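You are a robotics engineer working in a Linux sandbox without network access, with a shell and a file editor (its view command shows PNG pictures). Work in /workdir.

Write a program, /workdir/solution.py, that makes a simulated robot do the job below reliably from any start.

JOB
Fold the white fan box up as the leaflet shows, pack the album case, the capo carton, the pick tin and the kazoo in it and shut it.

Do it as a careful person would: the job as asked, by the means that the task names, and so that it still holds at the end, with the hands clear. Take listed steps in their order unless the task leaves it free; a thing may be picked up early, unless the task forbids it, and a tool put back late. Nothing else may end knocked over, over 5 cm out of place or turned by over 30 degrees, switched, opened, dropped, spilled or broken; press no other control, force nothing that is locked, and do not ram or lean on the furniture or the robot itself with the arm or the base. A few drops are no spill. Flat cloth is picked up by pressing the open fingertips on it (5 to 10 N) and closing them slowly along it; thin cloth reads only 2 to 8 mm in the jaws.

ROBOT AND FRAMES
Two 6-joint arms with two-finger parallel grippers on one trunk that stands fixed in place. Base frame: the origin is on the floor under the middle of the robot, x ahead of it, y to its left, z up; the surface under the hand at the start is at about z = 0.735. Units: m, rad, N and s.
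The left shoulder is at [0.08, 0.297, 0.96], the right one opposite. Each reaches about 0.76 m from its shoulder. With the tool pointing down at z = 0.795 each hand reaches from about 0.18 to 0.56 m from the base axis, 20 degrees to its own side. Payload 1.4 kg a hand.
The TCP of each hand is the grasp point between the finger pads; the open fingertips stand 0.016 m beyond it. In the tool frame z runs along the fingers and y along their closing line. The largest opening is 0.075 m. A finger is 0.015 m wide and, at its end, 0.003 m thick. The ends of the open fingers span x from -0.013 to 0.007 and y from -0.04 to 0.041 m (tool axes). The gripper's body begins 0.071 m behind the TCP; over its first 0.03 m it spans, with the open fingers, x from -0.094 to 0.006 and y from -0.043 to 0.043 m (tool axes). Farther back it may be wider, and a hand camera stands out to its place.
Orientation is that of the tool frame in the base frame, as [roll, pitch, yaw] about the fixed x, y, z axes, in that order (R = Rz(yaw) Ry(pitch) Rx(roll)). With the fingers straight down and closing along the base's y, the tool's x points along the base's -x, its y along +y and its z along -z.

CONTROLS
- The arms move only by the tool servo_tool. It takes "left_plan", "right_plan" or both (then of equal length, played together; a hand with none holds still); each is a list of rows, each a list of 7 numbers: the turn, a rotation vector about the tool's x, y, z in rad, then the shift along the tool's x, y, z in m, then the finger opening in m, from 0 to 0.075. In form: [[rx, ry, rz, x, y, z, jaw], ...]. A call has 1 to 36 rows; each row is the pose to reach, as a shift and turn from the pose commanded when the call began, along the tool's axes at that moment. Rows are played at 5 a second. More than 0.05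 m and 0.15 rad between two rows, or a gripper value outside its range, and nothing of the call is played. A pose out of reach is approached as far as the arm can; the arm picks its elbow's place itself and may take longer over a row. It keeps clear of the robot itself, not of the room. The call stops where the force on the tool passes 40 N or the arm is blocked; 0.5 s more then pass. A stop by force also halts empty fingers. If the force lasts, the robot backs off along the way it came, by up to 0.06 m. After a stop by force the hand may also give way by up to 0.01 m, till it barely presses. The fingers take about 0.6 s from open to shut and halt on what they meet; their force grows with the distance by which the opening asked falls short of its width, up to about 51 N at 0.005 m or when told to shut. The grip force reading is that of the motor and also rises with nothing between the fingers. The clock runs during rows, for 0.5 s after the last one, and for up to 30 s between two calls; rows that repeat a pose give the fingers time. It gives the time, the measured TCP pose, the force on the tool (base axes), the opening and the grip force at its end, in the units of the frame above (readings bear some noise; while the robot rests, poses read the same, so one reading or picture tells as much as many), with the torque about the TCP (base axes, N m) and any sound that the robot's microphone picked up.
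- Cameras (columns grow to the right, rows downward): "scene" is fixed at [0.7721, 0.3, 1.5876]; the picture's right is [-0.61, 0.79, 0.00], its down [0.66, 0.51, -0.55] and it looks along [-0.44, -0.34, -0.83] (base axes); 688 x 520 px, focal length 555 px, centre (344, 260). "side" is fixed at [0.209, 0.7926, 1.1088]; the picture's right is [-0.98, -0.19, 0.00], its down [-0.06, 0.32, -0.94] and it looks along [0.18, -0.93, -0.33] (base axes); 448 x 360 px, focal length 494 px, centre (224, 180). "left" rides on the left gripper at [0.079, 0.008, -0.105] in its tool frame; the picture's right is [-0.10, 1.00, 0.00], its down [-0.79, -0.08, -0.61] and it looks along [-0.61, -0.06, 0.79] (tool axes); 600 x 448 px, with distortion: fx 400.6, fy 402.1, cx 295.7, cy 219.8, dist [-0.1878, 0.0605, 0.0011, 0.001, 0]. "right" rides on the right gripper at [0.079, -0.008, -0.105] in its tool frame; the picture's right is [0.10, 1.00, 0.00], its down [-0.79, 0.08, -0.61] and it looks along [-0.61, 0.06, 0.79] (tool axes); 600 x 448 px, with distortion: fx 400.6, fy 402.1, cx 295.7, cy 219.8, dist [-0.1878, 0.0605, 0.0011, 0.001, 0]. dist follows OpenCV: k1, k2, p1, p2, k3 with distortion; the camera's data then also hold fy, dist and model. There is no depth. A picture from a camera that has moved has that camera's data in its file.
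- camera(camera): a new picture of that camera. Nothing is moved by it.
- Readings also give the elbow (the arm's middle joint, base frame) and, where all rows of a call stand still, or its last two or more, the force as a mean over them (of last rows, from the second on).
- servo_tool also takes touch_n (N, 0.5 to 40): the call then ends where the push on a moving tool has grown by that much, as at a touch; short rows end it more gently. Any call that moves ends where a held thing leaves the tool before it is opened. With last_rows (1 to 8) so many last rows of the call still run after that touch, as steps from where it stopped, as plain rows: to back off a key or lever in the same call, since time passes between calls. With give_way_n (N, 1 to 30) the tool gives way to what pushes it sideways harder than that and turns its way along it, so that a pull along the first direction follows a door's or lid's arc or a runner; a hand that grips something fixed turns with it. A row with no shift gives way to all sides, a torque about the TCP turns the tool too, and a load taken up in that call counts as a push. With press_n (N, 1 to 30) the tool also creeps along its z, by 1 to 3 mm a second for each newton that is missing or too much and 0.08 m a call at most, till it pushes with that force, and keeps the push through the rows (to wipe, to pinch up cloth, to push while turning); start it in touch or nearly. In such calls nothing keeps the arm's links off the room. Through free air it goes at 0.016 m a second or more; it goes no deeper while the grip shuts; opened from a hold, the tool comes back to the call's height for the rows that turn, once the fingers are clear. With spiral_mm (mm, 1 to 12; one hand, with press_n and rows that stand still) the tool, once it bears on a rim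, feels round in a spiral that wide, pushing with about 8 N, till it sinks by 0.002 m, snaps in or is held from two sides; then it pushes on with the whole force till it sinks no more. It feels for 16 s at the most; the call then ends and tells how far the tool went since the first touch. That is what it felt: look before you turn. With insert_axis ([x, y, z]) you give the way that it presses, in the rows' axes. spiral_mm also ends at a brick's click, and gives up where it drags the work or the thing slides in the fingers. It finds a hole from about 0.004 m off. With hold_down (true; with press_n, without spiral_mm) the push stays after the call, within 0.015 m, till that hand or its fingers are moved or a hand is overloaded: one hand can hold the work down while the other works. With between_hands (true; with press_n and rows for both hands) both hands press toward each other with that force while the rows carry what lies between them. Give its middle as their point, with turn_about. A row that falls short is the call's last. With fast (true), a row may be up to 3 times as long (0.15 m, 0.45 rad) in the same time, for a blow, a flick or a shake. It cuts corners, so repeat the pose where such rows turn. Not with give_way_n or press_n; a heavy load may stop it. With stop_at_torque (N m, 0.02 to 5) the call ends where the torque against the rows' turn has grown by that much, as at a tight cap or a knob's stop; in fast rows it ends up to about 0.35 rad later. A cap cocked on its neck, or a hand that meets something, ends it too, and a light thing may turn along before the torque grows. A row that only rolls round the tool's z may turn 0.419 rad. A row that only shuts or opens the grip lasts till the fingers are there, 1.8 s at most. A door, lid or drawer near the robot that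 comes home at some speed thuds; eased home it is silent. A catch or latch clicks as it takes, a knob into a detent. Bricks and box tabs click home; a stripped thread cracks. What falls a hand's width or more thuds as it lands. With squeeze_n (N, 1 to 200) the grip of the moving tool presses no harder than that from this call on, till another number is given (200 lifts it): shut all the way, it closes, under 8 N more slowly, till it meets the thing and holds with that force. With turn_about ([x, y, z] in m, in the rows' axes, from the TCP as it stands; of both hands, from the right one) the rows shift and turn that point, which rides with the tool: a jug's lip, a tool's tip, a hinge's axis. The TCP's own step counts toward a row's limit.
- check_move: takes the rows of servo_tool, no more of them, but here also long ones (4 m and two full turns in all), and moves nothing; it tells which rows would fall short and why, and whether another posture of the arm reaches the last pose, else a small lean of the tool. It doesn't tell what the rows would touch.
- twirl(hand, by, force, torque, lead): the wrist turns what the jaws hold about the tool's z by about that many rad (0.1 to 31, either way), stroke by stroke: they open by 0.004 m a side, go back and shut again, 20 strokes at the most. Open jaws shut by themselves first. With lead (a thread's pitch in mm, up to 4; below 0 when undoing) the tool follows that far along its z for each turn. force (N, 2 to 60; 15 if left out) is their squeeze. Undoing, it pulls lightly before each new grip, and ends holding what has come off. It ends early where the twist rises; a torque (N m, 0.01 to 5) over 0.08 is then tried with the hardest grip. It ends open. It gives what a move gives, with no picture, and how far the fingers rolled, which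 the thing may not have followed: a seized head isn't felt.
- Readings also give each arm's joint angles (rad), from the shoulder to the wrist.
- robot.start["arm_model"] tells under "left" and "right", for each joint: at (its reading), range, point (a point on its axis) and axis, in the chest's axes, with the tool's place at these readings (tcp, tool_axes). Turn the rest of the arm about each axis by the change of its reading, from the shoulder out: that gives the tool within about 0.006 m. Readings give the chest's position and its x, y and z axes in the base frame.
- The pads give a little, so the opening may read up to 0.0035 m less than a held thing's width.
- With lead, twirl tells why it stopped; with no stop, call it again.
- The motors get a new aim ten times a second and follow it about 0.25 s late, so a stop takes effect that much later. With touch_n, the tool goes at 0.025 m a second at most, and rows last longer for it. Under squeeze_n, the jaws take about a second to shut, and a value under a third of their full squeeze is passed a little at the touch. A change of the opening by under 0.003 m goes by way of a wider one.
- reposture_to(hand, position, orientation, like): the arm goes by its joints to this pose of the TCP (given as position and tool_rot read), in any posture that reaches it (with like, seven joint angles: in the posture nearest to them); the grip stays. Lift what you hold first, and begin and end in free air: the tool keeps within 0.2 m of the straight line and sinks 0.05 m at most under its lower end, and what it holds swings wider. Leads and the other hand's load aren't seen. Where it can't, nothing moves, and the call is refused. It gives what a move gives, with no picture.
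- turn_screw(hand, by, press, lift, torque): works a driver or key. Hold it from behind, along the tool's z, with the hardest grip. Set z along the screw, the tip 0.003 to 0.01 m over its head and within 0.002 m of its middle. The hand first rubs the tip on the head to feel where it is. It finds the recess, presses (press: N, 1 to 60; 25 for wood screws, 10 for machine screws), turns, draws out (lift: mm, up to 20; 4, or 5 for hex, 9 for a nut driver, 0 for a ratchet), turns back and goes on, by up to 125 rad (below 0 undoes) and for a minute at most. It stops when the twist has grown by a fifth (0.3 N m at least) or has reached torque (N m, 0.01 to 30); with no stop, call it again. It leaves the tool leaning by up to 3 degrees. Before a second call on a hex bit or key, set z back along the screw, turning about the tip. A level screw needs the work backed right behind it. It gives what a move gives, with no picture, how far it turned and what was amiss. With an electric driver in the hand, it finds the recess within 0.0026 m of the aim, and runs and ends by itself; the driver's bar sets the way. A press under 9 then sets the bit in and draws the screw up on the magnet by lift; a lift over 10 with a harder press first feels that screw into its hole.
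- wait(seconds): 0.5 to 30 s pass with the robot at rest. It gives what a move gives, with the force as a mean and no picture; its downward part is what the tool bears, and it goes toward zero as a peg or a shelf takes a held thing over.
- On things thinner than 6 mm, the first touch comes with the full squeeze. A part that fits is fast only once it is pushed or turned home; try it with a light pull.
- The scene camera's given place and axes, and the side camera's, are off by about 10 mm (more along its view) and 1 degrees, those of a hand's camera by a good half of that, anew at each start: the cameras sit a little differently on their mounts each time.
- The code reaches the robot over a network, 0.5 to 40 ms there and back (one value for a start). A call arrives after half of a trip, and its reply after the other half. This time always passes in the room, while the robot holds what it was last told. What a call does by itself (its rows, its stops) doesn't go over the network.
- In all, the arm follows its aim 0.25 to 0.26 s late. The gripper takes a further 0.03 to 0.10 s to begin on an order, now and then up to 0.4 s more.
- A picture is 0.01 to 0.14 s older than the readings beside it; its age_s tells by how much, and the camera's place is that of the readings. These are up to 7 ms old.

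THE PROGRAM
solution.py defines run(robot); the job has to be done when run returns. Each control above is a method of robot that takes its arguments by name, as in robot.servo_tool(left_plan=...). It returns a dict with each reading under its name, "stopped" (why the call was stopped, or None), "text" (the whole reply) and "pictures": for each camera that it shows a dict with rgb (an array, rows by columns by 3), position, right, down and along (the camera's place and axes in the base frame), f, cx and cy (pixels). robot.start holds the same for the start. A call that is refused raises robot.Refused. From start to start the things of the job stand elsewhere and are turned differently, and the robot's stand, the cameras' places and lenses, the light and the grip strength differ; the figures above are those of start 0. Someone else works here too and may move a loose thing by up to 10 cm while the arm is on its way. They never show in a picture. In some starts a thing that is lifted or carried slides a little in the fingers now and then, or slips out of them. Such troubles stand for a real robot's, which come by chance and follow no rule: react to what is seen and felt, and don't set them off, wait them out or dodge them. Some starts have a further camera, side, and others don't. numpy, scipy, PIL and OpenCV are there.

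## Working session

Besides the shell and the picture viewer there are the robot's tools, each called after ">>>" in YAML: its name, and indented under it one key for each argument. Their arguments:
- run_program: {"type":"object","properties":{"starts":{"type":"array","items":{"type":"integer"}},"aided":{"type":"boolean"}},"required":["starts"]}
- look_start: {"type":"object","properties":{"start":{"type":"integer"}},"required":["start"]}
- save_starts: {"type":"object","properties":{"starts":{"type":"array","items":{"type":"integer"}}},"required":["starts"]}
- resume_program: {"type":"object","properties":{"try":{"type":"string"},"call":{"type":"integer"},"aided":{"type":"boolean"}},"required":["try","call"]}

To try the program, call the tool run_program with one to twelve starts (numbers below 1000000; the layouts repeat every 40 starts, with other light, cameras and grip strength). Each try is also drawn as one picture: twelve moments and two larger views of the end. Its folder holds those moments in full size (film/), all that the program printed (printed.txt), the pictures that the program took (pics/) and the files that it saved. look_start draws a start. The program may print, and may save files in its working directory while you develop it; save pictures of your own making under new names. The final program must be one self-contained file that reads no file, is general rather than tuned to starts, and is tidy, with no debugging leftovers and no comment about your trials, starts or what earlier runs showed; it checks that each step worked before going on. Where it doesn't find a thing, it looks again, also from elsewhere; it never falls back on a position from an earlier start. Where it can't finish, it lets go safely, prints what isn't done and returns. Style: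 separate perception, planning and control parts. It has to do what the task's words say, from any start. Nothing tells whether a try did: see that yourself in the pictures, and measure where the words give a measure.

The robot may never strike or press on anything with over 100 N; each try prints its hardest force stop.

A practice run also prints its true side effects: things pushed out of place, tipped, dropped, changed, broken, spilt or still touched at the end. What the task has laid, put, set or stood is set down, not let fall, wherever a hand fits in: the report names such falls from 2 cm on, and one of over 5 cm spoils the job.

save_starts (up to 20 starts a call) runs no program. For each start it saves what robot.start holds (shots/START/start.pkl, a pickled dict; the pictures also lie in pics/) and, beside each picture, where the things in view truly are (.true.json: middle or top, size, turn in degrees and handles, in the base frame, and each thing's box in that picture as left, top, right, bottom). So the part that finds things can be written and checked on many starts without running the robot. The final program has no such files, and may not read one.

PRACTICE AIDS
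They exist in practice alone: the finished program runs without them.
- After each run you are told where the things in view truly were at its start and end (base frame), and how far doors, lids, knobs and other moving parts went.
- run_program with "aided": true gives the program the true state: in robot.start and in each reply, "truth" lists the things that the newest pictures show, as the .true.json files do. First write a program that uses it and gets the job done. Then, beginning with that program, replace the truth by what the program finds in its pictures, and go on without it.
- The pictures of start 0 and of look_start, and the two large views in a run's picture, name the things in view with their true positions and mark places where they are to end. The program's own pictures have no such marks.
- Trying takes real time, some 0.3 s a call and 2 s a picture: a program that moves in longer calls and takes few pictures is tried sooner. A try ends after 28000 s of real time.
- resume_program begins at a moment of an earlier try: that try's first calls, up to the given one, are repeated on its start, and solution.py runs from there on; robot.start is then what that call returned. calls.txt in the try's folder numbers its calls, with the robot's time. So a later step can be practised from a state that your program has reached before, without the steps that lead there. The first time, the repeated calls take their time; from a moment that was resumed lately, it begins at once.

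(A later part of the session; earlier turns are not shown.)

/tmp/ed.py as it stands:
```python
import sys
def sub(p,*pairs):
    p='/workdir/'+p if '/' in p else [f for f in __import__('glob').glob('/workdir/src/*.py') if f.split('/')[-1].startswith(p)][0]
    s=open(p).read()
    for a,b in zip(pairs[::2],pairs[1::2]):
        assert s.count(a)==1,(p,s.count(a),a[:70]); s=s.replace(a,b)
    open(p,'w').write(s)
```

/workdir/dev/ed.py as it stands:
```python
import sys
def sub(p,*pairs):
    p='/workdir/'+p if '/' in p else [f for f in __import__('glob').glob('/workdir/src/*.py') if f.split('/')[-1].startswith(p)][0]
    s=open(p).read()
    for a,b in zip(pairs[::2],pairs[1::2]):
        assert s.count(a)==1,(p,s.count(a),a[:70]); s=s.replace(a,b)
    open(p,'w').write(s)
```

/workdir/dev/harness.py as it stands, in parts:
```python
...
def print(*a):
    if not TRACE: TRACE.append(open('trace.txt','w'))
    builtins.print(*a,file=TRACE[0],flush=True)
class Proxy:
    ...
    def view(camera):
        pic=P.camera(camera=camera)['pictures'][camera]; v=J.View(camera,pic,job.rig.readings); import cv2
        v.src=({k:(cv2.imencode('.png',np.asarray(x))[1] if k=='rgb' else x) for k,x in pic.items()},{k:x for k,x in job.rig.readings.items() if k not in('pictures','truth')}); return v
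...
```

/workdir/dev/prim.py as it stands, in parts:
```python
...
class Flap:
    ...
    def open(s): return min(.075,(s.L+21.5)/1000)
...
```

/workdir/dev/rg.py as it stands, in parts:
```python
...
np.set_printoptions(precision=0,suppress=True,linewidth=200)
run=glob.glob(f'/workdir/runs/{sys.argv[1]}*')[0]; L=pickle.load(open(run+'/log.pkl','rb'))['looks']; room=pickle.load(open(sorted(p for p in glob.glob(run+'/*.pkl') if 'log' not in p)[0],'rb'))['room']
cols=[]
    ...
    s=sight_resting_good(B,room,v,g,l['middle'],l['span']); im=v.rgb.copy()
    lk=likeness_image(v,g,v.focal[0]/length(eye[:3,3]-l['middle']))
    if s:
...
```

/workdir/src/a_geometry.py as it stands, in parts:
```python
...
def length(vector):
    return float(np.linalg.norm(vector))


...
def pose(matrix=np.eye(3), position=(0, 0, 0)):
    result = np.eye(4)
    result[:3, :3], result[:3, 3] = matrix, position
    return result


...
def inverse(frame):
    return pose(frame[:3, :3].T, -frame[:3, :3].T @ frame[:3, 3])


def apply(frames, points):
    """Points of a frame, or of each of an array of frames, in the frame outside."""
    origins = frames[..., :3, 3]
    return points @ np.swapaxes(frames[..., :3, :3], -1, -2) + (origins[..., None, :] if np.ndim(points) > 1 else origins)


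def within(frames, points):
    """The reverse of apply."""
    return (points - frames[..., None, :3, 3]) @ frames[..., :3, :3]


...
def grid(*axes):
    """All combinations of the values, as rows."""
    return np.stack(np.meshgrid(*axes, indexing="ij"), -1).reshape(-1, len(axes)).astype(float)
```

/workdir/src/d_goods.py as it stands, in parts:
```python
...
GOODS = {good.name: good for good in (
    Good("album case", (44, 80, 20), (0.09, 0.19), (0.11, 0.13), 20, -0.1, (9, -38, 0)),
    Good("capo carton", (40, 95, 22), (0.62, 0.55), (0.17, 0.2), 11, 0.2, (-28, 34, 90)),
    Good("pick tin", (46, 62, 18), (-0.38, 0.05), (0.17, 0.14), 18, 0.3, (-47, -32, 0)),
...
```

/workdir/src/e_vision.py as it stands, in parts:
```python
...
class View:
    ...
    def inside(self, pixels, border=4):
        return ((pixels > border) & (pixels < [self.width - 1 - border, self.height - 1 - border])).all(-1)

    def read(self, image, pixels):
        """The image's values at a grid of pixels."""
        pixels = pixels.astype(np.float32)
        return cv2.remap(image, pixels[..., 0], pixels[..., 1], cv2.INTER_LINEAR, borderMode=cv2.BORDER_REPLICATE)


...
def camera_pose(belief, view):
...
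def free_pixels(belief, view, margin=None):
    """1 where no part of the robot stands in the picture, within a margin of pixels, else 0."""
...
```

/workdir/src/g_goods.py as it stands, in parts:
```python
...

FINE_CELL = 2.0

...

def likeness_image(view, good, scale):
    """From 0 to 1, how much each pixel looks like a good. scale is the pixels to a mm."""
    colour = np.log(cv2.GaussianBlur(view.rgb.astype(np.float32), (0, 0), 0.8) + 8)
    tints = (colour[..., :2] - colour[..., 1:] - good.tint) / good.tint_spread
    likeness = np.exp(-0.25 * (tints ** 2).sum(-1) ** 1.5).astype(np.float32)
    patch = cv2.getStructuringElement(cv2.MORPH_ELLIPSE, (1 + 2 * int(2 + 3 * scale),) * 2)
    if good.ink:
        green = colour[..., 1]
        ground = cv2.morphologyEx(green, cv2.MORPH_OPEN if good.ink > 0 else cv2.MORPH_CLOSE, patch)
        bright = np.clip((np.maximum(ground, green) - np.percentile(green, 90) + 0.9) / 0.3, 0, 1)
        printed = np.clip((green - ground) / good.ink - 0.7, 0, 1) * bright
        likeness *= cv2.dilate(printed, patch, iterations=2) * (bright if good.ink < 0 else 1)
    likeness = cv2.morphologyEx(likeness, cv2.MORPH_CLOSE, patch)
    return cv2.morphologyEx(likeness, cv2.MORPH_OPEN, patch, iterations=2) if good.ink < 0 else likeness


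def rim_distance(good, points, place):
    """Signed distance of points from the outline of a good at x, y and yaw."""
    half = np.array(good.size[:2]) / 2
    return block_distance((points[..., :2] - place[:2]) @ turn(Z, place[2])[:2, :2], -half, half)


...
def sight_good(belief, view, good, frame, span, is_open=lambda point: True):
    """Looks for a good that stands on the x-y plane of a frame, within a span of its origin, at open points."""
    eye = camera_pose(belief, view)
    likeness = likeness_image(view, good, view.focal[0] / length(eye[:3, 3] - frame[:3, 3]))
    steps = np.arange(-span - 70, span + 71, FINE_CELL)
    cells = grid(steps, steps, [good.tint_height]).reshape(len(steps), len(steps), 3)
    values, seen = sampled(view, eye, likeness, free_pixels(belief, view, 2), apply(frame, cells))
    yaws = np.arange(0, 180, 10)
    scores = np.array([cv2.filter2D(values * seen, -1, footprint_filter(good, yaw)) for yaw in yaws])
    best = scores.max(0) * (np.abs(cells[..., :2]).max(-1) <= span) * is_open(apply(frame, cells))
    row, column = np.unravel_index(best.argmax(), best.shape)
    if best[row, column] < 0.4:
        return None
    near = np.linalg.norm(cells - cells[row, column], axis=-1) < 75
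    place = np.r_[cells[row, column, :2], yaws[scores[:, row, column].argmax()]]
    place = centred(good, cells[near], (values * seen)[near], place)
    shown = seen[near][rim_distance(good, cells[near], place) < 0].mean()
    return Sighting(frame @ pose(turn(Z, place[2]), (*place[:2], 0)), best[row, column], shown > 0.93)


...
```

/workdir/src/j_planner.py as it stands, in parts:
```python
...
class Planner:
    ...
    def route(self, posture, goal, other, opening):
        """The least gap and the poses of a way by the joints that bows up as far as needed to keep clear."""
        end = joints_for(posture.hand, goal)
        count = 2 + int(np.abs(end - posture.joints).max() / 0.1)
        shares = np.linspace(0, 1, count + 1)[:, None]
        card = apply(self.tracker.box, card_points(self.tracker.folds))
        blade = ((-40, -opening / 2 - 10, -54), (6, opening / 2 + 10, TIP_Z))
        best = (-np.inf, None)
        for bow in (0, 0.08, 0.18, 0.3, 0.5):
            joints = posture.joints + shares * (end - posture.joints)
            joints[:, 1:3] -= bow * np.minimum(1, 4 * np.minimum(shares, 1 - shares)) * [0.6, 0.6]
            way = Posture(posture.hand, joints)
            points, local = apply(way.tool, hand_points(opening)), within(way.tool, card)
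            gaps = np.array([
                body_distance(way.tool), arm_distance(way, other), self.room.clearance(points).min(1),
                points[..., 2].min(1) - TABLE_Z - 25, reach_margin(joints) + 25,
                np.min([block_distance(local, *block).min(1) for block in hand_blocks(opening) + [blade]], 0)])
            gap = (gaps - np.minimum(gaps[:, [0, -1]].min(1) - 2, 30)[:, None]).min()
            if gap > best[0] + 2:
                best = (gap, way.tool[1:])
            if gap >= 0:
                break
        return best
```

>>> resume_program:
  try: "085_start0"
  call: 310
  aided: true

```text
start 0: the program ran to its end; ended at 922 s after 30 calls; force stops 0; side effects: none; picture: runs/089_start0/film.png
truly, at the start (base frame, m): white fan box middle [0.335, -0.064, 0.736], turned -172.0 degrees; album case middle [0.357, 0.255, 0.754], turned -84.0 degrees; white fan box inside top [0.335, -0.066, 0.738], turned -172.0 degrees; capo carton middle [0.432, 0.265, 0.755], turned -81.0 degrees; pick tin middle [0.279, 0.245, 0.753], turned -87.0 degrees; kazoo middle [0.501, 0.274, 0.756], turned -86.0 degrees; white fan box right side middle [0.218, -0.081, 0.736], turned to 0.0 degrees (shut 90.0, open 0.0); white fan box front wall middle [0.32, 0.043, 0.736], turned to -0.0 degrees (shut 90.0, open 0.0); white fan box right front ear middle [0.203, 0.026, 0.736], turned to -0.0 degrees (shut 90.0, open 0.0); white fan box wall top middle [0.316, 0.073, 0.736], turned to -0.0 degrees (shut 90.0, open 0.0); white fan box inner wall middle [0.312, 0.102, 0.736], turned to 0.0 degrees (shut 90.0, open 0.0); white fan box right back ear middle [0.233, -0.187, 0.736], turned to 0.0 degrees (shut 90.0, open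 0.0); white fan box back wall middle [0.35, -0.171, 0.736], turned to -0.0 degrees (shut 90.0, open 0.0); white fan box left side middle [0.452, -0.048, 0.736], turned to 0.0 degrees (shut 90.0, open 0.0); white fan box left front ear middle [0.437, 0.059, 0.736], turned to -0.0 degrees (shut 90.0, open 0.0); goods board middle [0.39, 0.259, 0.739], turned -82.0 degrees
truly, at the end (base frame, m): white fan box middle [0.403, -0.099, 0.736], turned -172.0 degrees; album case middle [0.418, -0.128, 0.748], turned -83.0 degrees; white fan box inside top [0.403, -0.101, 0.738], turned -172.0 degrees; capo carton middle [0.432, 0.265, 0.755], turned -81.0 degrees; pick tin middle [0.279, 0.245, 0.753], turned -87.0 degrees; kazoo middle [0.501, 0.274, 0.756], turned -86.0 degrees; white fan box wall top middle [0.392, -0.021, 0.79], turned to 81.7 degrees (shut 90.0, open 0.0); white fan box inner wall middle [0.392, -0.025, 0.764], turned to 97.5 degrees (shut 90.0, open 0.0); white fan box front wall middle [0.392, -0.018, 0.763], turned to 89.5 degrees (shut 90.0, open 0.0); white fan box left side middle [0.494, -0.086, 0.763], turned to 88.8 degrees (shut 90.0, open 0.0); white fan box right side middle [0.312, -0.112, 0.763], turned to 88.7 degrees (shut 90.0, open 0.0); white fan box right lid wing middle [0.341, -0.295, 0.822], turned to 88.1 degrees (shut 90.0, open 0.0); white fan box lid flap middle [0.438, -0.353, 0.863], turned to 66.7 degrees (shut 90.0, open 0.0); white fan box left back ear middle [0.476, -0.171, 0.764], turned to 83.2 degrees (shut 90.0, open 0.0); white fan box right back ear middle [0.352, -0.188, 0.764], turned to 83.2 degrees (shut 90.0, open 0.0); white fan box back wall middle [0.417, -0.202, 0.75], turned to 30.6 degrees (shut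 90.0, open 0.0)
truly, parts that move: white fan box right side turns from 90 (shut) to 0 (open) degrees: 0 at the start, 0 to 88.7 on the way, 88.7 at the end; white fan box front wall turns from 90 (shut) to 0 (open) degrees: -0 at the start, -0 to 89.5 on the way, 89.5 at the end; white fan box right front ear turns from 90 (shut) to 0 (open) degrees: -0 at the start, -0 to -0 on the way, -0 at the end; white fan box wall top turns from 90 (shut) to 0 (open) degrees: -0 at the start, -0 to 81.7 on the way, 81.7 at the end; white fan box inner wall turns from 90 (shut) to 0 (open) degrees: 0 at the start, 0 to 97.5 on the way, 97.5 at the end; white fan box right back ear turns from 90 (shut) to 0 (open) degrees: 0 at the start, 0 to 83.2 on the way, 83.2 at the end; white fan box back wall turns from 90 (shut) to 0 (open) degrees: -0 at the start, -0 to 30.6 on the way, 30.6 at the end; white fan box left side turns from 90 (shut) to 0 (open) degrees: 0 at the start, 0 to 88.8 on the way, 88.8 at the end
```

```bash
cd /workdir; R=$(ls runs | tail -1); echo $R; cat runs/$R/trace.txt
```

```text
089_start0
album case @310 t858
 [312] l albu 0.96 e[-7  6  1]
 [312] l capo 0.91 e[-2  7  1]
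 [312] l pick 0.75 e[-6  5  1]
 [312] l kazo 0.75 e[-7  2 -1]
   l(f-1 l29 t0) l(f-1 l29 t0)
 [314] l albu 0.86 e[-5 -2  2]
 [316] l albu 0.86 e[-5 -6  1]
   slide[0. 0.] width 43.5
 [320] l box [398 -99   9] e[-5.   0.4  0.7] FW=90/90 WT=83/82 IW=97/98 BW=30/31 F=65/67 FS=90/89 ffe=86/90 fbe=81/83 fw=92/92 NS=89/89 nfe=86/90 nbe=79/83 nw=85/88
 [324] l box [401 -97   9] e[-1.9  2.   0.8] 
 [324] l albu 0.59 e[  0 -11 -35] inbox[ 11 -31  13  -1] tilt0
   l(f1 l22 t-12) l(f-1 l22 t12)
 [326] l albu 0.69 e[ 61 -84 -85] inbox[ 11 -31  13  -1] tilt0
   r(f-1 l29 t-18) r(f1 l29 t0)
 [329] r albu 0.71 e[ 4  9 -8] inbox[ 11 -31  13  -1] tilt0
   l(f-1 l29 t0) l(f-1 l29 t0)
 [332] l albu 0.66 e[75 34  5] inbox[ 11 -31  13  -1] tilt0
   l(f-1 l29 t12) l(f-1 l29 t0)
 [334] l albu 0.71 e[ -2   0 -19] inbox[ 11 -31  13  -1] tilt0
   l(f-1 l29 t12) l(f-1 l29 t0)
 [336] l albu 0.65 e[  71 -106   71] inbox[ 11 -31  13  -1] tilt0
  interrupted: no hand can get at the album case
 [340] sc+l+r box [400 -98   9] e[-2.7  1.1  1. ] 
impatient
end @ 340
```

```bash
cd /workdir; python dev/rg.py 089 316 324 329 334; cp dev/v/a.png dev/v/b.png; python - <<'E'
import cv2,numpy as np
a=cv2.imread('/workdir/dev/v/a.png'); p=[cv2.imread(f'/workdir/runs/089_start0/pics/{n}_left.png') for n in (320,324)]
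cv2.imwrite('/workdir/dev/v/a.png',np.vstack([a,np.hstack([*p,np.zeros((448,400,3),np.uint8)])]))
E
```

```text
316 0.86 [-5. -6.  1.]
324 0.59 [  0. -11. -35.]
329 0.71 [ 4.  9. -8.]
334 0.71 [ -2.  -0. -19.][ WARN:0@0.028] global loadsave.cpp:275 findDecoder imread_('/workdir/runs/089_start0/pics/320_left.png'): can't open/read file: check file path/integrity
[ WARN:0@0.028] global loadsave.cpp:275 findDecoder imread_('/workdir/runs/089_start0/pics/324_left.png'): can't open/read file: check file path/integrity
Traceback (most recent call last):
  File "<stdin>", line 3, in <module>
ValueError: all the input arrays must have same number of dimensions, but the array at index 0 has 1 dimension(s) and the array at index 2 has 3 dimension(s)
```

View /workdir/dev/v/a.png

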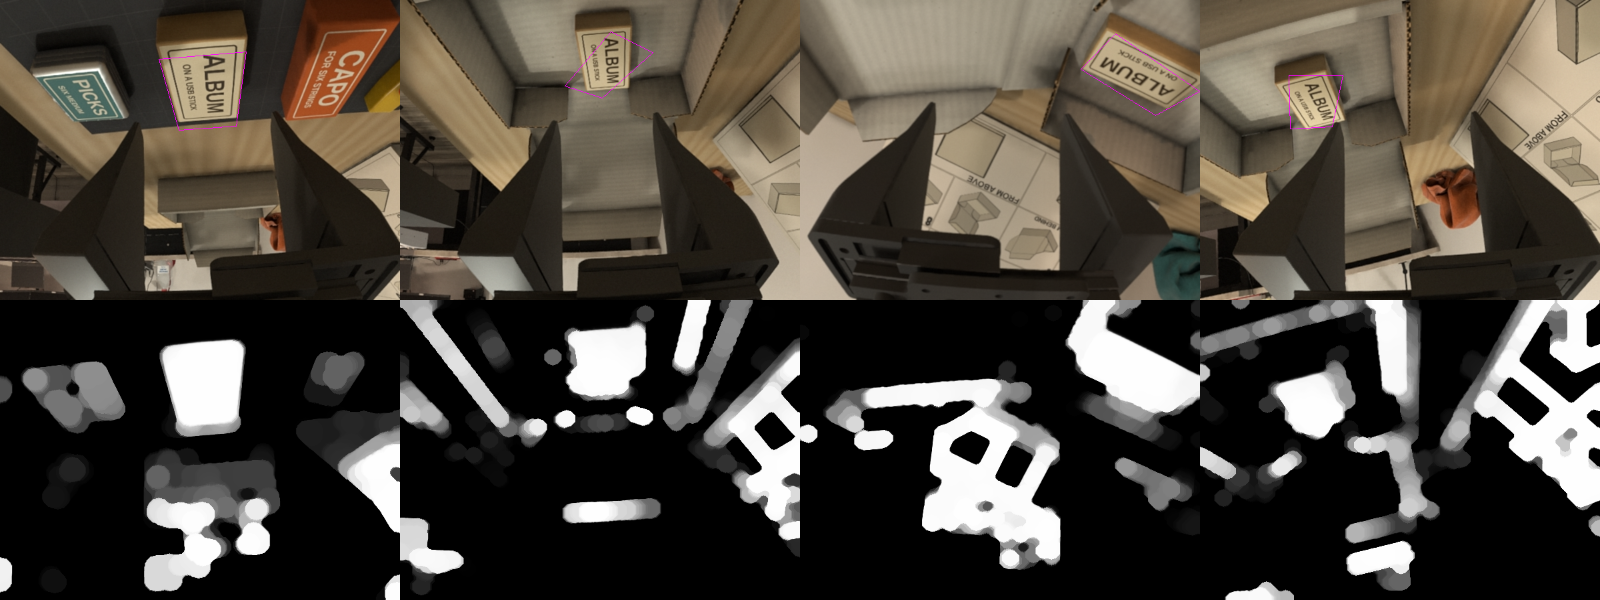

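```bash
cd /workdir; PYTHONPATH=dev python - <<'E'
from ed import sub
s=open('/workdir/src/g_goods.py').read()
a=s.index('def likeness_image'); b=s.index('def rim_distance')
s=s[:a]+'''def disc(diameter):
    return cv2.getStructuringElement(cv2.MORPH_ELLIPSE, (diameter, diameter))


def likeness_map(colour, white, good):
    """From 0 to 1, how much each mm of a plane looks like a good, by the logs of its colours and of a white."""
    tints = (colour[..., :2] - colour[..., 1:] - good.tint) / good.tint_spread
    tinted = cv2.morphologyEx(np.exp(-0.25 * (tints ** 2).sum(-1) ** 1.5).astype(np.float32), cv2.MORPH_CLOSE, disc(7))
    if not good.ink:
        return tinted
    green = colour[..., 1]
    ground = cv2.morphologyEx(green, cv2.MORPH_OPEN if good.ink > 0 else cv2.MORPH_CLOSE, disc(7))
    bright = np.clip((np.maximum(ground, green) - white + 1) / 0.3, 0, 1)
    printed = np.clip(2 * (green - ground) / good.ink - 1, 0, 1) * bright
    if good.ink > 0:
        return tinted * cv2.dilate(printed, disc(31))
    # The pale good has the tint of the table and the card, so only the patch that its print encloses counts.
    return cv2.morphologyEx(cv2.morphologyEx(printed, cv2.MORPH_CLOSE, disc(15)) * tinted, cv2.MORPH_OPEN, disc(15))


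def top_view(belief, view, frame, cells):
    """The logs of the colours at a grid of points in a frame, the log of a white, and which points are in sight."""
    eye = inverse(frame) @ camera_pose(belief, view)
    local = within(eye, cells)
    pixels = view.pixels(local)
    blur = max(0.7, 0.35 * view.focal[0] / length(eye[:3, 3]))
    colour = np.log(cv2.GaussianBlur(view.rgb.astype(np.float32), (0, 0), blur) + 8)
    seen = view.inside(pixels, 1) & (local[..., 2] > 30) & (view.read(free_pixels(belief, view, 2), pixels) > 0.5)
    return view.read(colour, pixels), np.percentile(colour[..., 1], 90), seen


'''+s[b:]
a=s.index('    eye = camera_pose(belief, view)\n    likeness = likeness_image'); b=s.index('    yaws = np.arange')
s=s[:a]+'''    steps = np.arange(-span - 70, span + 71)
    cells = grid(steps, steps, [good.tint_height]).reshape(len(steps), len(steps), 3)
    colour, white, seen = top_view(belief, view, frame, cells)
    values, cells, seen = (array[::FINE_CELL, ::FINE_CELL] for array in (likeness_map(colour, white, good) * seen, cells, seen))
'''+s[b:]
open('/workdir/src/g_goods.py','w').write(s)
sub('g_go','FINE_CELL = 2.0','FINE_CELL = 2','cv2.filter2D(values * seen,','cv2.filter2D(values,','(values * seen)[near]','values[near]',
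'''    best = scores.max(0) * (np.abs(cells[..., :2]).max(-1) <= span) * is_open(apply(frame, cells))
    row, column = np.unravel_index(best.argmax(), best.shape)
''','''    distances = np.linalg.norm(cells[..., :2], axis=-1) / span
    best = scores.max(0) * (distances <= 1) * is_open(apply(frame, cells))
    row, column = np.unravel_index((best * (1 - 0.25 * distances)).argmax(), best.shape)
''','best[row, column] < 0.4','best[row, column] < 0.33')
sub('d_','20, -0.1,','20, -0.25,','11, 0.2,','11, 0.3,','18, 0.3,','18, 0.45,')
sub('dev/rg.py',"    lk=likeness_image(v,g,v.focal[0]/length(eye[:3,3]-l['middle']))","    st=np.arange(-150,150); ce=grid(st,st,[g.tint_height]).reshape(300,300,3); c,w,se=top_view(B,v,pose(position=(*l['middle'][:2],room.ground(l['middle']))),ce); lk=likeness_map(c,w,g)*se*0.7+0.3*np.exp(c[...,1])/263",
"glob.glob(run+'/*.pkl')","glob.glob(run+'/*.pkl')","if s:\n","if not s: print(a,'none')\n    else:\n")
E
python dev/rg.py 089 312 312:c 312:p 312:k 314 326 332 336; python dev/rg.py 088 312 312:c 312:p 312:k 322;  python dev/t_goods.py | grep -v " s "; python dev/rg.py 089 316 324 329 334
```

```text
312 0.75 [-7.  6.  0.]
312:c 0.72 [-5.  6.  2.]
312:p 0.72 [-6.  5.  1.]
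312:k 0.59 [-6.  0. -1.]
314 0.68 [-7.  9.  1.]
326 0.89 [ 1.  2. -2.]
332 0.76 [ 0.  6. -2.]
336 0.81 [-0.  0. -4.]
312 none
312:c 0.52 [15.  2. -0.]
312:p none
312:k 0.52 [ 5. -2. -1.]
322 0.76 [-5.  4.  0.]
0 l p:[ 1.1  3.2  0.  -7.9] s0.51 w0
2 l a:MISS
30 l p:[15.2 -1.5  0.  -0.7] s0.34 w0
31 l c:[-1.4  1.9  0.  15. ] s0.76 w1
158 1 0.6516447067260742
left album case 29 [-0.8  0.7  0.  -0.7  7.1] [2.3 2.6 0.  3.  1.2]
left capo carton 30 [ 0.4  0.   0.  -0.   7.8] [2.  1.7 0.  3.6 0.9]
left pick tin 25 [ 3.8  0.8  0.  -0.3  5.5] [7.4 5.5 0.  3.  1.9]
left kazoo 30 [-1.4 -1.4  0.  -1.9  7.3] [4.7 4.5 0.  3.7 0.8]
scene album case 2 [0.7 0.4 0.  0.5 5.5] [0.3 0.9 0.  0.7 0.8]
scene capo carton 11 [-1.2  1.3  0.   1.1  5.6] [1.2 6.7 0.  3.5 2.3]
scene pick tin 3 [ 0.  -0.5  0.   1.8  4.7] [1.1 2.6 0.  7.6 1.5]
scene kazoo 28 [ 0.   0.   0.  -0.7  6.2] [0.8 0.8 0.  1.8 1.2]
316 0.71 [-5.  5.  9.]
324 0.81 [ 1.  1. -1.]
329 0.77 [-2. -0. -3.]
334 0.73 [ 3.  7. -4.]
```

View /workdir/dev/v/a.png

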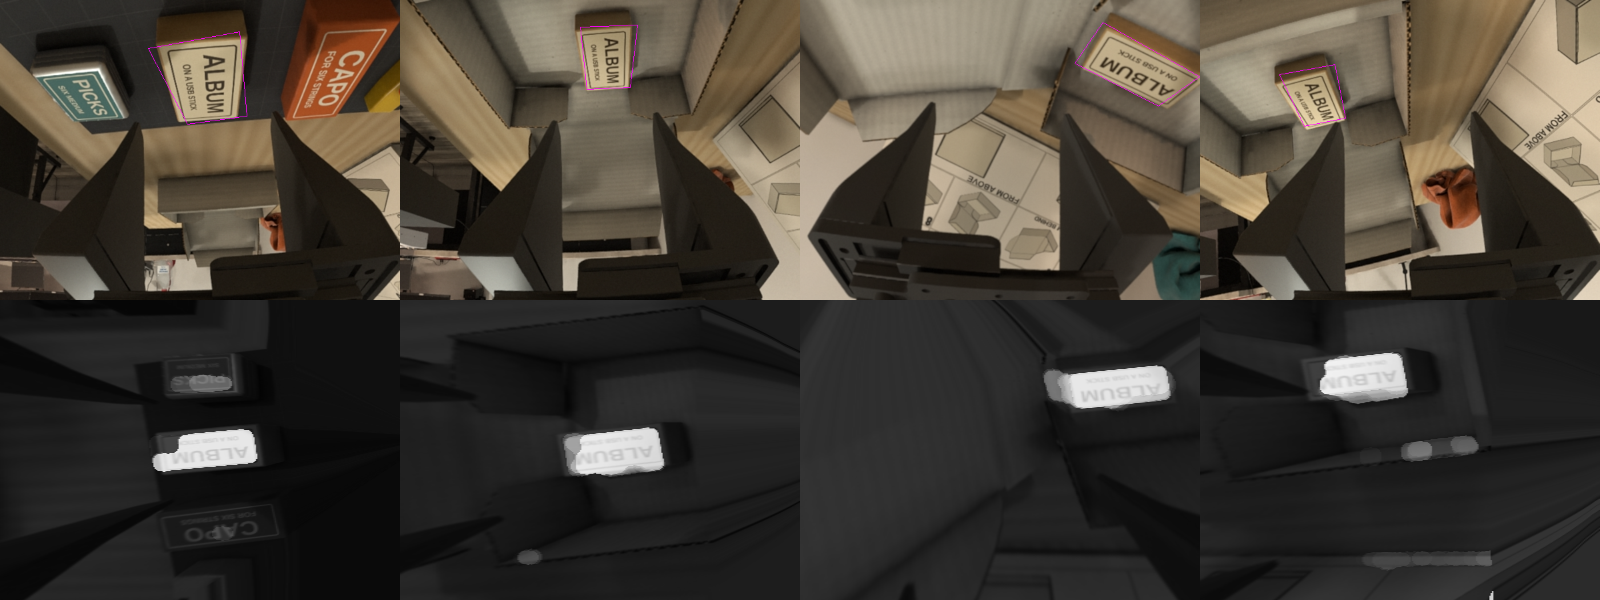

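```bash
cd /workdir; cat solution.py; ls src; wc -l src/*.py; cat src/d_goods.py src/g_goods.py
```

```text
import sys; sys.path.insert(0,'/workdir/dev'); import harness
def run(robot): harness.launch(robot, patience=2, resume='/workdir/runs/085_start0/lid.pkl', verbose=1)
a_geometry.py
b_arm.py
c_box.py
d_goods.py
e_vision.py
f_room.py
g_goods.py
g_tracker.py
h_ways.py
i_styles.py
j_planner.py
k_control.py
l_worker.py
m_fold.py
n_pack.py
o_job.py
   155 src/a_geometry.py
   150 src/b_arm.py
   116 src/c_box.py
    33 src/d_goods.py
   486 src/e_vision.py
   119 src/f_room.py
   100 src/g_goods.py
   121 src/g_tracker.py
   111 src/h_ways.py
   646 src/i_styles.py
   305 src/j_planner.py
   155 src/k_control.py
   252 src/l_worker.py
   246 src/m_fold.py
   170 src/n_pack.py
    49 src/o_job.py
  3214 total
from c_box import *
# ======================================================================================================================
# Model of the goods
# ======================================================================================================================


@dataclass(frozen=True)
class Good:
    """A block. Its frame lies under its middle, with x across it and y along it."""
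    name: str
    size: tuple
    tint: tuple            # log of red over green and of green over blue
    tint_spread: tuple
    tint_height: float     # of the middle of what has the tint: its top, or its top and sides
    ink: float             # by how much its print is at least brighter than the ground, as a log
    slot: tuple            # u, v and yaw of its place in the box

    @property
    def corners(self):
        return corners((-0.5, -0.5, 0), (0.5, 0.5, 1)) * self.size

    @property
    def place_in_box(self):
        return pose(turn(Z, self.slot[2]), (*self.slot[:2], CARD))


# The slots leave room for the fingers beside each good when they are filled in this order, and for the wings and flap.
GOODS = {good.name: good for good in (
    Good("album case", (44, 80, 20), (0.09, 0.19), (0.11, 0.13), 20, -0.25, (9, -38, 0)),
    Good("capo carton", (40, 95, 22), (0.62, 0.55), (0.17, 0.2), 11, 0.3, (-28, 34, 90)),
    Good("pick tin", (46, 62, 18), (-0.38, 0.05), (0.17, 0.14), 18, 0.45, (-47, -32, 0)),
    Good("kazoo", (21, 114, 15), (0.27, 1.2), (0.14, 0.35), 7, 0, (56, -6, 0)))}
PACKING_SPACE = ((-84, -87, -10), (84, 68, 52))
from d_goods import *
from f_room import *
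# ======================================================================================================================
# Perception: the goods
# ======================================================================================================================

FINE_CELL = 2


@dataclass
class Sighting:
    frame: np.ndarray
    score: float           # how well the patch stands out, from 0 to 1
    is_whole: bool         # whether all of it is in sight


def disc(diameter):
    return cv2.getStructuringElement(cv2.MORPH_ELLIPSE, (diameter, diameter))


def likeness_map(colour, white, good):
    """From 0 to 1, how much each mm of a plane looks like a good, by the logs of its colours and of a white."""
    tints = (colour[..., :2] - colour[..., 1:] - good.tint) / good.tint_spread
    tinted = cv2.morphologyEx(np.exp(-0.25 * (tints ** 2).sum(-1) ** 1.5).astype(np.float32), cv2.MORPH_CLOSE, disc(7))
    if not good.ink:
        return tinted
    green = colour[..., 1]
    ground = cv2.morphologyEx(green, cv2.MORPH_OPEN if good.ink > 0 else cv2.MORPH_CLOSE, disc(7))
    bright = np.clip((np.maximum(ground, green) - white + 1) / 0.3, 0, 1)
    printed = np.clip(2 * (green - ground) / good.ink - 1, 0, 1) * bright
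    if good.ink > 0:
        return tinted * cv2.dilate(printed, disc(31))
    # The pale good has the tint of the table and the card, so only the patch that its print encloses counts.
    return cv2.morphologyEx(cv2.morphologyEx(printed, cv2.MORPH_CLOSE, disc(15)) * tinted, cv2.MORPH_OPEN, disc(15))


def top_view(belief, view, frame, cells):
    """The logs of the colours at a grid of points in a frame, the log of a white, and which points are in sight."""
    eye = inverse(frame) @ camera_pose(belief, view)
    local = within(eye, cells)
    pixels = view.pixels(local)
    blur = max(0.7, 0.35 * view.focal[0] / length(eye[:3, 3]))
    colour = np.log(cv2.GaussianBlur(view.rgb.astype(np.float32), (0, 0), blur) + 8)
    seen = view.inside(pixels, 1) & (local[..., 2] > 30) & (view.read(free_pixels(belief, view, 2), pixels) > 0.5)
    return view.read(colour, pixels), np.percentile(colour[..., 1], 90), seen


def rim_distance(good, points, place):
    """Signed distance of points from the outline of a good at x, y and yaw."""
    half = np.array(good.size[:2]) / 2
    return block_distance((points[..., :2] - place[:2]) @ turn(Z, place[2])[:2, :2], -half, half)


def footprint_filter(good, yaw):
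    """Takes the mean within a good's outline, less the mean in a ring around it."""
    steps = FINE_CELL * np.arange(-36, 37)
    distances = rim_distance(good, grid(steps, steps), np.array([0, 0, yaw])).reshape(len(steps), -1)
    inside, ring = distances < -1, (distances > 4) & (distances < 12)
    return (inside / inside.sum() - ring / ring.sum()).astype(np.float32)


def centred(good, points, values, place):
    """The place of a patch near a rough one, by its middle and its long axis."""
    for _ in range(3):
        weights = np.clip(values - 0.15, 1e-6, 0.5) * (rim_distance(good, points, place) < 8)
        spread = np.cov(points[:, :2].T, aweights=weights)
        yaw = angle_of(spread[1, 1] - spread[0, 0], -2 * spread[0, 1]) / 2
        place = np.r_[np.average(points[:, :2], 0, weights), place[2] + np.clip(wrap(yaw - place[2], 180), -4, 4)]
    return place


def sight_good(belief, view, good, frame, span, is_open=lambda point: True):
    """Looks for a good that stands on the x-y plane of a frame, within a span of its origin, at open points."""
    steps = np.arange(-span - 70, span + 71)
    cells = grid(steps, steps, [good.tint_height]).reshape(len(steps), len(steps), 3)
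    colour, white, seen = top_view(belief, view, frame, cells)
    values, cells, seen = (array[::FINE_CELL, ::FINE_CELL] for array in (likeness_map(colour, white, good) * seen, cells, seen))
    yaws = np.arange(0, 180, 10)
    scores = np.array([cv2.filter2D(values, -1, footprint_filter(good, yaw)) for yaw in yaws])
    distances = np.linalg.norm(cells[..., :2], axis=-1) / span
    best = scores.max(0) * (distances <= 1) * is_open(apply(frame, cells))
    row, column = np.unravel_index((best * (1 - 0.25 * distances)).argmax(), best.shape)
    if best[row, column] < 0.33:
        return None
    near = np.linalg.norm(cells - cells[row, column], axis=-1) < 75
    place = np.r_[cells[row, column, :2], yaws[scores[:, row, column].argmax()]]
    place = centred(good, cells[near], values[near], place)
    shown = seen[near][rim_distance(good, cells[near], place) < 0].mean()
    return Sighting(frame @ pose(turn(Z, place[2]), (*place[:2], 0)), best[row, column], shown > 0.93)


def sight_resting_good(belief, room, view, good, middle, span):
    """The same for a good on the table, on the board or in the box, near a point."""
    plane = pose(position=(*middle[:2], room.ground(middle)))
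    sighting = sight_good(belief, view, good, plane, span, lambda points: room.thing_distance(points) > 0)
    if sighting:
        sight = apply(sighting.frame, good.tint_height * Z) - camera_pose(belief, view)[:3, 3]
        rise = room.ground(sighting.frame[:3, 3]) - plane[2, 3]
        sighting.frame = shifted(sighting.frame, sight / sight[2] * rise)
    return sighting
```

```bash
cd /workdir; cat src/n_pack.py src/o_job.py
```

```text
from l_worker import *
# ======================================================================================================================
# Skills: packing
# ======================================================================================================================

LOW_CARRY, HIGH_CARRY = 45.0, 74.0     # heights of a good's underside over the other goods and over the box's walls


class Packer(Worker):
    def __init__(self, robot):
        super().__init__(robot)
        self.goods = {}       # where each good was last seen
        self.handled = []     # the name of a good for each time that it was reached for

    # ---- Looking

    def note_good(self, good, view, middle, span):
        sighting = sight_resting_good(self.tracker.belief, self.planner.room, view, good, middle, span)
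        if sighting:
            self.goods[good.name] = sighting.frame
        return sighting

    def views_of_goods(self):
        """Pictures from one place after another, each with the middle and the span of the area that it shows."""
        board, box = self.planner.room.board[:3, 3], self.tracker.box[:3, 3]
        for hand, middle in (("left", board), ("left", (board + box) / 2), ("left", box), ("right", box - 150 * Y),
                             ("left", board + 130 * Y), ("left", board - 100 * X), ("left", board + 100 * X)):
            spot = apply(inverse(self.tracker.box), middle)[:2]
            worth, parts = self.choose(looking_task(hand, -20 * SIDE[hand], -10, 0, spot, 170, OPEN_BOX))
            if worth > 0:
                self.hover(parts)
                yield self.rig.view(hand), middle, 220
        yield from ((view, (board + box) / 2, 380) for view in self.search_views())

    def find_good(self, good):
        for view, middle, span in self.views_of_goods():
            for other in GOODS.values():
                if other.name not in self.goods:
                    self.note_good(other, view, middle, span)
            if good.name in self.goods:
                return
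        raise Unfinished(f"the {good.name} can't be found")

    def is_packed(self, good):
        """Whether a good was last seen in the box, and in its slot unless that has been tried for in vain."""
        if good.name not in self.goods:
            return False
        frame = inverse(self.tracker.box) @ self.goods[good.name]
        points, wanted = apply(frame, good.corners), apply(good.place_in_box, good.corners)
        miss = np.linalg.norm(points[:, None] - wanted, axis=-1).min(1).max()
        return block_distance(points, *PACKING_SPACE).max() < 0 and (miss < 16 or self.handled.count(good.name) > 1)

    def look_at_good(self, picker):
        """The picker for the good as the hand sees it now; None if the good isn't under the hand."""
        good, expected = picker.good, self.goods.pop(picker.good.name)
        sighting = self.note_good(good, self.rig.view(picker.hand), expected[:3, 3], 130)
        if not sighting:
            return None
        seen = picker.over(inverse(self.tracker.box) @ sighting.frame)
        distance, angle = separation(picker.stance.frame, seen.stance.frame)
        return seen if distance < 15 and angle < 12 else None

    def slide_in_hand(self, placer, view):
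        """By how much the good that a hand holds lies off the fingers along its length, in the box frame."""
        held = self.rig.measured(placer.hand) @ inverse(placer.at(0).tool) @ placer.stance.frame
        sighting = sight_good(self.tracker.belief, view, placer.good, held, 30)
        return placer.stance.frame[:3, 1] * (apply(inverse(held), sighting.frame[:3, 3])[1] if sighting else 0.0)

    # ---- Handling

    def holds_good(self, handler):
        return 10 < self.rig.width(handler.hand) < handler.good.size[0] + 9 and self.rig.grip_force(handler.hand) > 5

    def lagging(self, part):
        """How far the fingertips stand beside where they were sent, in the box frame."""
        aimed, measured = (apply(tool, TIP_Z * Z) for tool in (self.rig.aimed(part.hand).tool, self.rig.measured(part.hand)))
        return (aimed - measured) @ self.tracker.box[:3, :3] * [1, 1, 0]

    def get_over(self, good):
        """Brings a hand close over a good. Returns its parts for taking and placing it; none if it's packed already."""
        for _ in range(5):
            if good.name not in self.goods:
                self.find_good(good)
            parts = self.planner.plan_handling(good, self.goods[good.name])
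            if not parts:
                del self.goods[good.name]
                break
            self.hover(parts[:1])
            picker = self.look_at_good(parts[0])
            if self.is_packed(good):
                return ()
            if picker:
                self.do((picker, picker.approach()))
                closer = self.look_at_good(picker)
                if closer:
                    return closer, parts[1]
                self.do((picker, [picker.hover()]))
        raise Interrupted(f"no hand can get at the {good.name}")

    def take_good(self, picker):
        self.handled.append(picker.good.name)
        aimed = picker.moved(self.lagging(picker))
        self.do((aimed, aimed.touch_down()))
        if self.felt(picker, picker.tip())[1] > picker.tip_height + 11:
            raise Interrupted(f"a finger stands on the {picker.good.name}")
        self.do((aimed, aimed.close()), squeeze=picker.SQUEEZE)
        if not self.await_grip(picker, picker.SQUEEZE / 2) or not self.holds_good(picker):
            raise Interrupted(f"the {picker.good.name} isn't between the fingers")

    def carry_good(self, handler, ways):
        self.looked = set()
        self.rig.move({handler.hand: ways}, self.tracker.box, holding=True)
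        if not self.holds_good(handler):
            raise Interrupted(f"the {handler.good.name} has slipped out of the fingers")

    def way_over(self, start, end):
        """A way between two places of a good that stays low, but for where it crosses the box."""
        tools, ways = [handler.at(-handler.stance.frame[2, 3]).tool for handler in (start, end)], []
        for share in np.linspace(0, 1, 3 + int(separation(*tools)[0] / 35)):
            tool = between(*tools, share)
            gap = np.linalg.norm(card_points(self.tracker.folds)[:, :2] - tool[:2, 3], axis=1).min()
            ways.append(Way(shifted(tool, np.interp(gap, (95, 130), (HIGH_CARRY, LOW_CARRY)) * Z), stride=25))
        return [start.at(3, (0, 0), rows=2), replace(ways[0], stride=12), *ways[1:], Way(rows=2)]

    def set_down(self, placer):
        self.carry_good(placer, [placer.at(36, stride=12), Way(rows=2)])
        placer = placer.moved(self.lagging(placer))
        self.carry_good(placer, placer.touch_down())
        self.goods[placer.good.name] = self.tracker.box @ placer.stance.frame
        self.do((placer, placer.let_go(self.rig.width(placer.hand))))

    def bring_to_box(self, picker, placer):
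        planned = self.tracker.box
        self.carry_good(placer, self.way_over(picker, placer))
        view = self.rig.view(placer.hand)
        slide = self.slide_in_hand(placer, view)
        self.tracker.unsettle(2, 0.7, 0.5)
        if not self.tracker.correct([view]) and not self.sees_box("scene"):
            raise Interrupted("the box isn't in sight")
        if separation(planned, self.tracker.box)[0] > 10:
            self.carry_good(placer, [placer.at(HIGH_CARRY), Way(rows=2)])
        self.set_down(placer.moved(-slide))

    def put_back(self, picker, origin):
        """Sets a good that can't be brought to its slot down where it was taken from."""
        picker = picker.over(inverse(self.tracker.box) @ origin)
        here = inverse(self.tracker.box) @ self.rig.measured(picker.hand)
        self.carry_good(picker, [Way(shifted(here, max(0, HIGH_CARRY + 20 - here[2, 3]) * Z), [], 0), picker.at(HIGH_CARRY)])
        self.set_down(picker)

    def pack(self, name):
        good, names = GOODS[name], list(GOODS)
        self.make_room(name, [self.planner.stages[other][0] for other in names[names.index(name):]])
        parts = self.get_over(good)
        if not parts:
            return True
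        picker, placer = parts
        self.take_good(picker)
        origin = self.goods[name]
        try:
            self.bring_to_box(picker, placer)
        except Interrupted:
            if self.holds_good(picker):
                self.put_back(picker, origin)
            raise
        view, expected = self.rig.view(placer.hand), self.goods.pop(name)
        self.tracker.unsettle(3, 1, 0.5)
        self.tracker.correct([view])
        self.note_good(good, view, expected[:3, 3], 100)
        return self.is_packed(good)
from m_fold import *
from n_pack import *
# ======================================================================================================================
# The job
# ======================================================================================================================

class Job(BoxFolder, Packer):
    def __init__(self, robot):
        super().__init__(robot)
        self.steps = None

    def list_steps(self):
        walls = sorted(WALLS_UP, key=lambda name: -self.planner.rate(self.planner.stages[name], self.tracker.belief["box"]))
        self.planner.stages = {name: self.planner.stages[name] for name in (*walls, *self.planner.stages)}
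        return ([(name, self.stand_panel_up, 12) for name in walls] + [(name, self.fold_ear, 5) for name in EARS]
                + [("front wall", self.raise_front_wall, 4), ("wall top", self.crease_wall_top, 4)]
                + [("inner wall", self.lock_front, 8), ("back wall", self.fold_back_wall, 4)]
                + [(name, self.stand_panel_up, 12) for name in ("near wing", "far wing", "flap")]
                + [("tray", self.set_tray_down, 4)] + [(name, self.pack, 6) for name in GOODS]
                + [("lid", self.shut_lid, 3)])

    def insist(self, name, skill, tries):
        """Repeats a skill until it tells that its step is done."""
        for _ in range(tries):
            try:
                if skill(name):
                    return
            except Interrupted:
                self.failed += self.busy
                self.back_off()
                self.look("scene", *HANDS)
        raise Unfinished(f"the step with the {name} didn't succeed")

    def work(self):
        if self.steps is None:
            self.survey()
            self.steps = self.list_steps()
        while self.steps:
            self.insist(*self.steps[0])
            del self.steps[0]
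        self.go_to({})


def run(robot):
    job = Job(robot)
    try:
        job.work()
    except Unfinished as reason:
        print(f"Stopped: {reason}.")
```

>>> resume_program:
  try: "085_start0"
  call: 310
  aided: true

```text
start 0: the program ran to its end; ended at 1049 s after 84 calls; force stops 0; side effects: none; picture: runs/090_start0/film.png
truly, at the start (base frame, m): white fan box middle [0.335, -0.064, 0.736], turned -172.0 degrees; album case middle [0.357, 0.255, 0.754], turned -84.0 degrees; white fan box inside top [0.335, -0.066, 0.738], turned -172.0 degrees; capo carton middle [0.432, 0.265, 0.755], turned -81.0 degrees; pick tin middle [0.279, 0.245, 0.753], turned -87.0 degrees; kazoo middle [0.501, 0.274, 0.756], turned -86.0 degrees; white fan box right side middle [0.218, -0.081, 0.736], turned to 0.0 degrees (shut 90.0, open 0.0); white fan box front wall middle [0.32, 0.043, 0.736], turned to -0.0 degrees (shut 90.0, open 0.0); white fan box right front ear middle [0.203, 0.026, 0.736], turned to -0.0 degrees (shut 90.0, open 0.0); white fan box wall top middle [0.316, 0.073, 0.736], turned to -0.0 degrees (shut 90.0, open 0.0); white fan box inner wall middle [0.312, 0.102, 0.736], turned to 0.0 degrees (shut 90.0, open 0.0); white fan box right back ear middle [0.233, -0.187, 0.736], turned to 0.0 degrees (shut 90.0, open 0.0); white fan box back wall middle [0.35, -0.171, 0.736], turned to -0.0 degrees (shut 90.0, open 0.0); white fan box left side middle [0.452, -0.048, 0.736], turned to 0.0 degrees (shut 90.0, open 0.0); white fan box left front ear middle [0.437, 0.059, 0.736], turned to -0.0 degrees (shut 90.0, open 0.0); goods board middle [0.39, 0.259, 0.739], turned -82.0 degrees
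truly, at the end (base frame, m): white fan box middle [0.406, -0.093, 0.736], turned -175.0 degrees; album case middle [0.417, -0.13, 0.748], turned -82.0 degrees; white fan box inside top [0.406, -0.094, 0.738], turned -175.0 degrees; capo carton middle [0.372, -0.062, 0.749], turned 4.0 degrees; pick tin middle [0.365, -0.133, 0.747], turned -86.0 degrees; kazoo middle [0.46, -0.088, 0.75], turned -83.0 degrees; goods board middle [0.39, 0.259, 0.739], turned -82.0 degrees; white fan box right back ear middle [0.35, -0.176, 0.763], turned to 89.5 degrees (shut 90.0, open 0.0); white fan box back wall middle [0.413, -0.175, 0.763], turned to 87.6 degrees (shut 90.0, open 0.0); white fan box right lid wing middle [0.319, -0.104, 0.769], turned to 88.1 degrees (shut 90.0, open 0.0); white fan box right side middle [0.315, -0.101, 0.763], turned to 89.5 degrees (shut 90.0, open 0.0); white fan box lid middle [0.407, -0.1, 0.79], turned to 92.3 degrees (shut 90.0, open 0.0); white fan box left back ear middle [0.475, -0.166, 0.763], turned to 89.5 degrees (shut 90.0, open 0.0); white fan box left lid wing middle [0.492, -0.089, 0.769], turned to 92.1 degrees (shut 90.0, open 0.0); white fan box wall top middle [0.399, -0.015, 0.79], turned to 82.0 degrees (shut 90.0, open 0.0); white fan box left side middle [0.497, -0.085, 0.763], turned to 89.5 degrees (shut 90.0, open 0.0)
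truly, parts that move: white fan box right side turns from 90 (shut) to 0 (open) degrees: 0 at the start, 0 to 89.5 on the way, 89.5 at the end; white fan box front wall turns from 90 (shut) to 0 (open) degrees: -0 at the start, -0 to 90.5 on the way, 89.5 at the end; white fan box right front ear turns from 90 (shut) to 0 (open) degrees: -0 at the start, -0 to 89.6 on the way, 89.6 at the end; white fan box wall top turns from 90 (shut) to 0 (open) degrees: -0 at the start, -0 to 82 on the way, 82 at the end; white fan box inner wall turns from 90 (shut) to 0 (open) degrees: 0 at the start, 0 to 97.5 on the way, 97.2 at the end; white fan box right back ear turns from 90 (shut) to 0 (open) degrees: 0 at the start, 0 to 90 on the way, 89.5 at the end; white fan box back wall turns from 90 (shut) to 0 (open) degrees: -0 at the start, -0 to 90.5 on the way, 87.6 at the end; white fan box left side turns from 90 (shut) to 0 (open) degrees: 0 at the start, 0 to 89.5 on the way, 89.5 at the end
```

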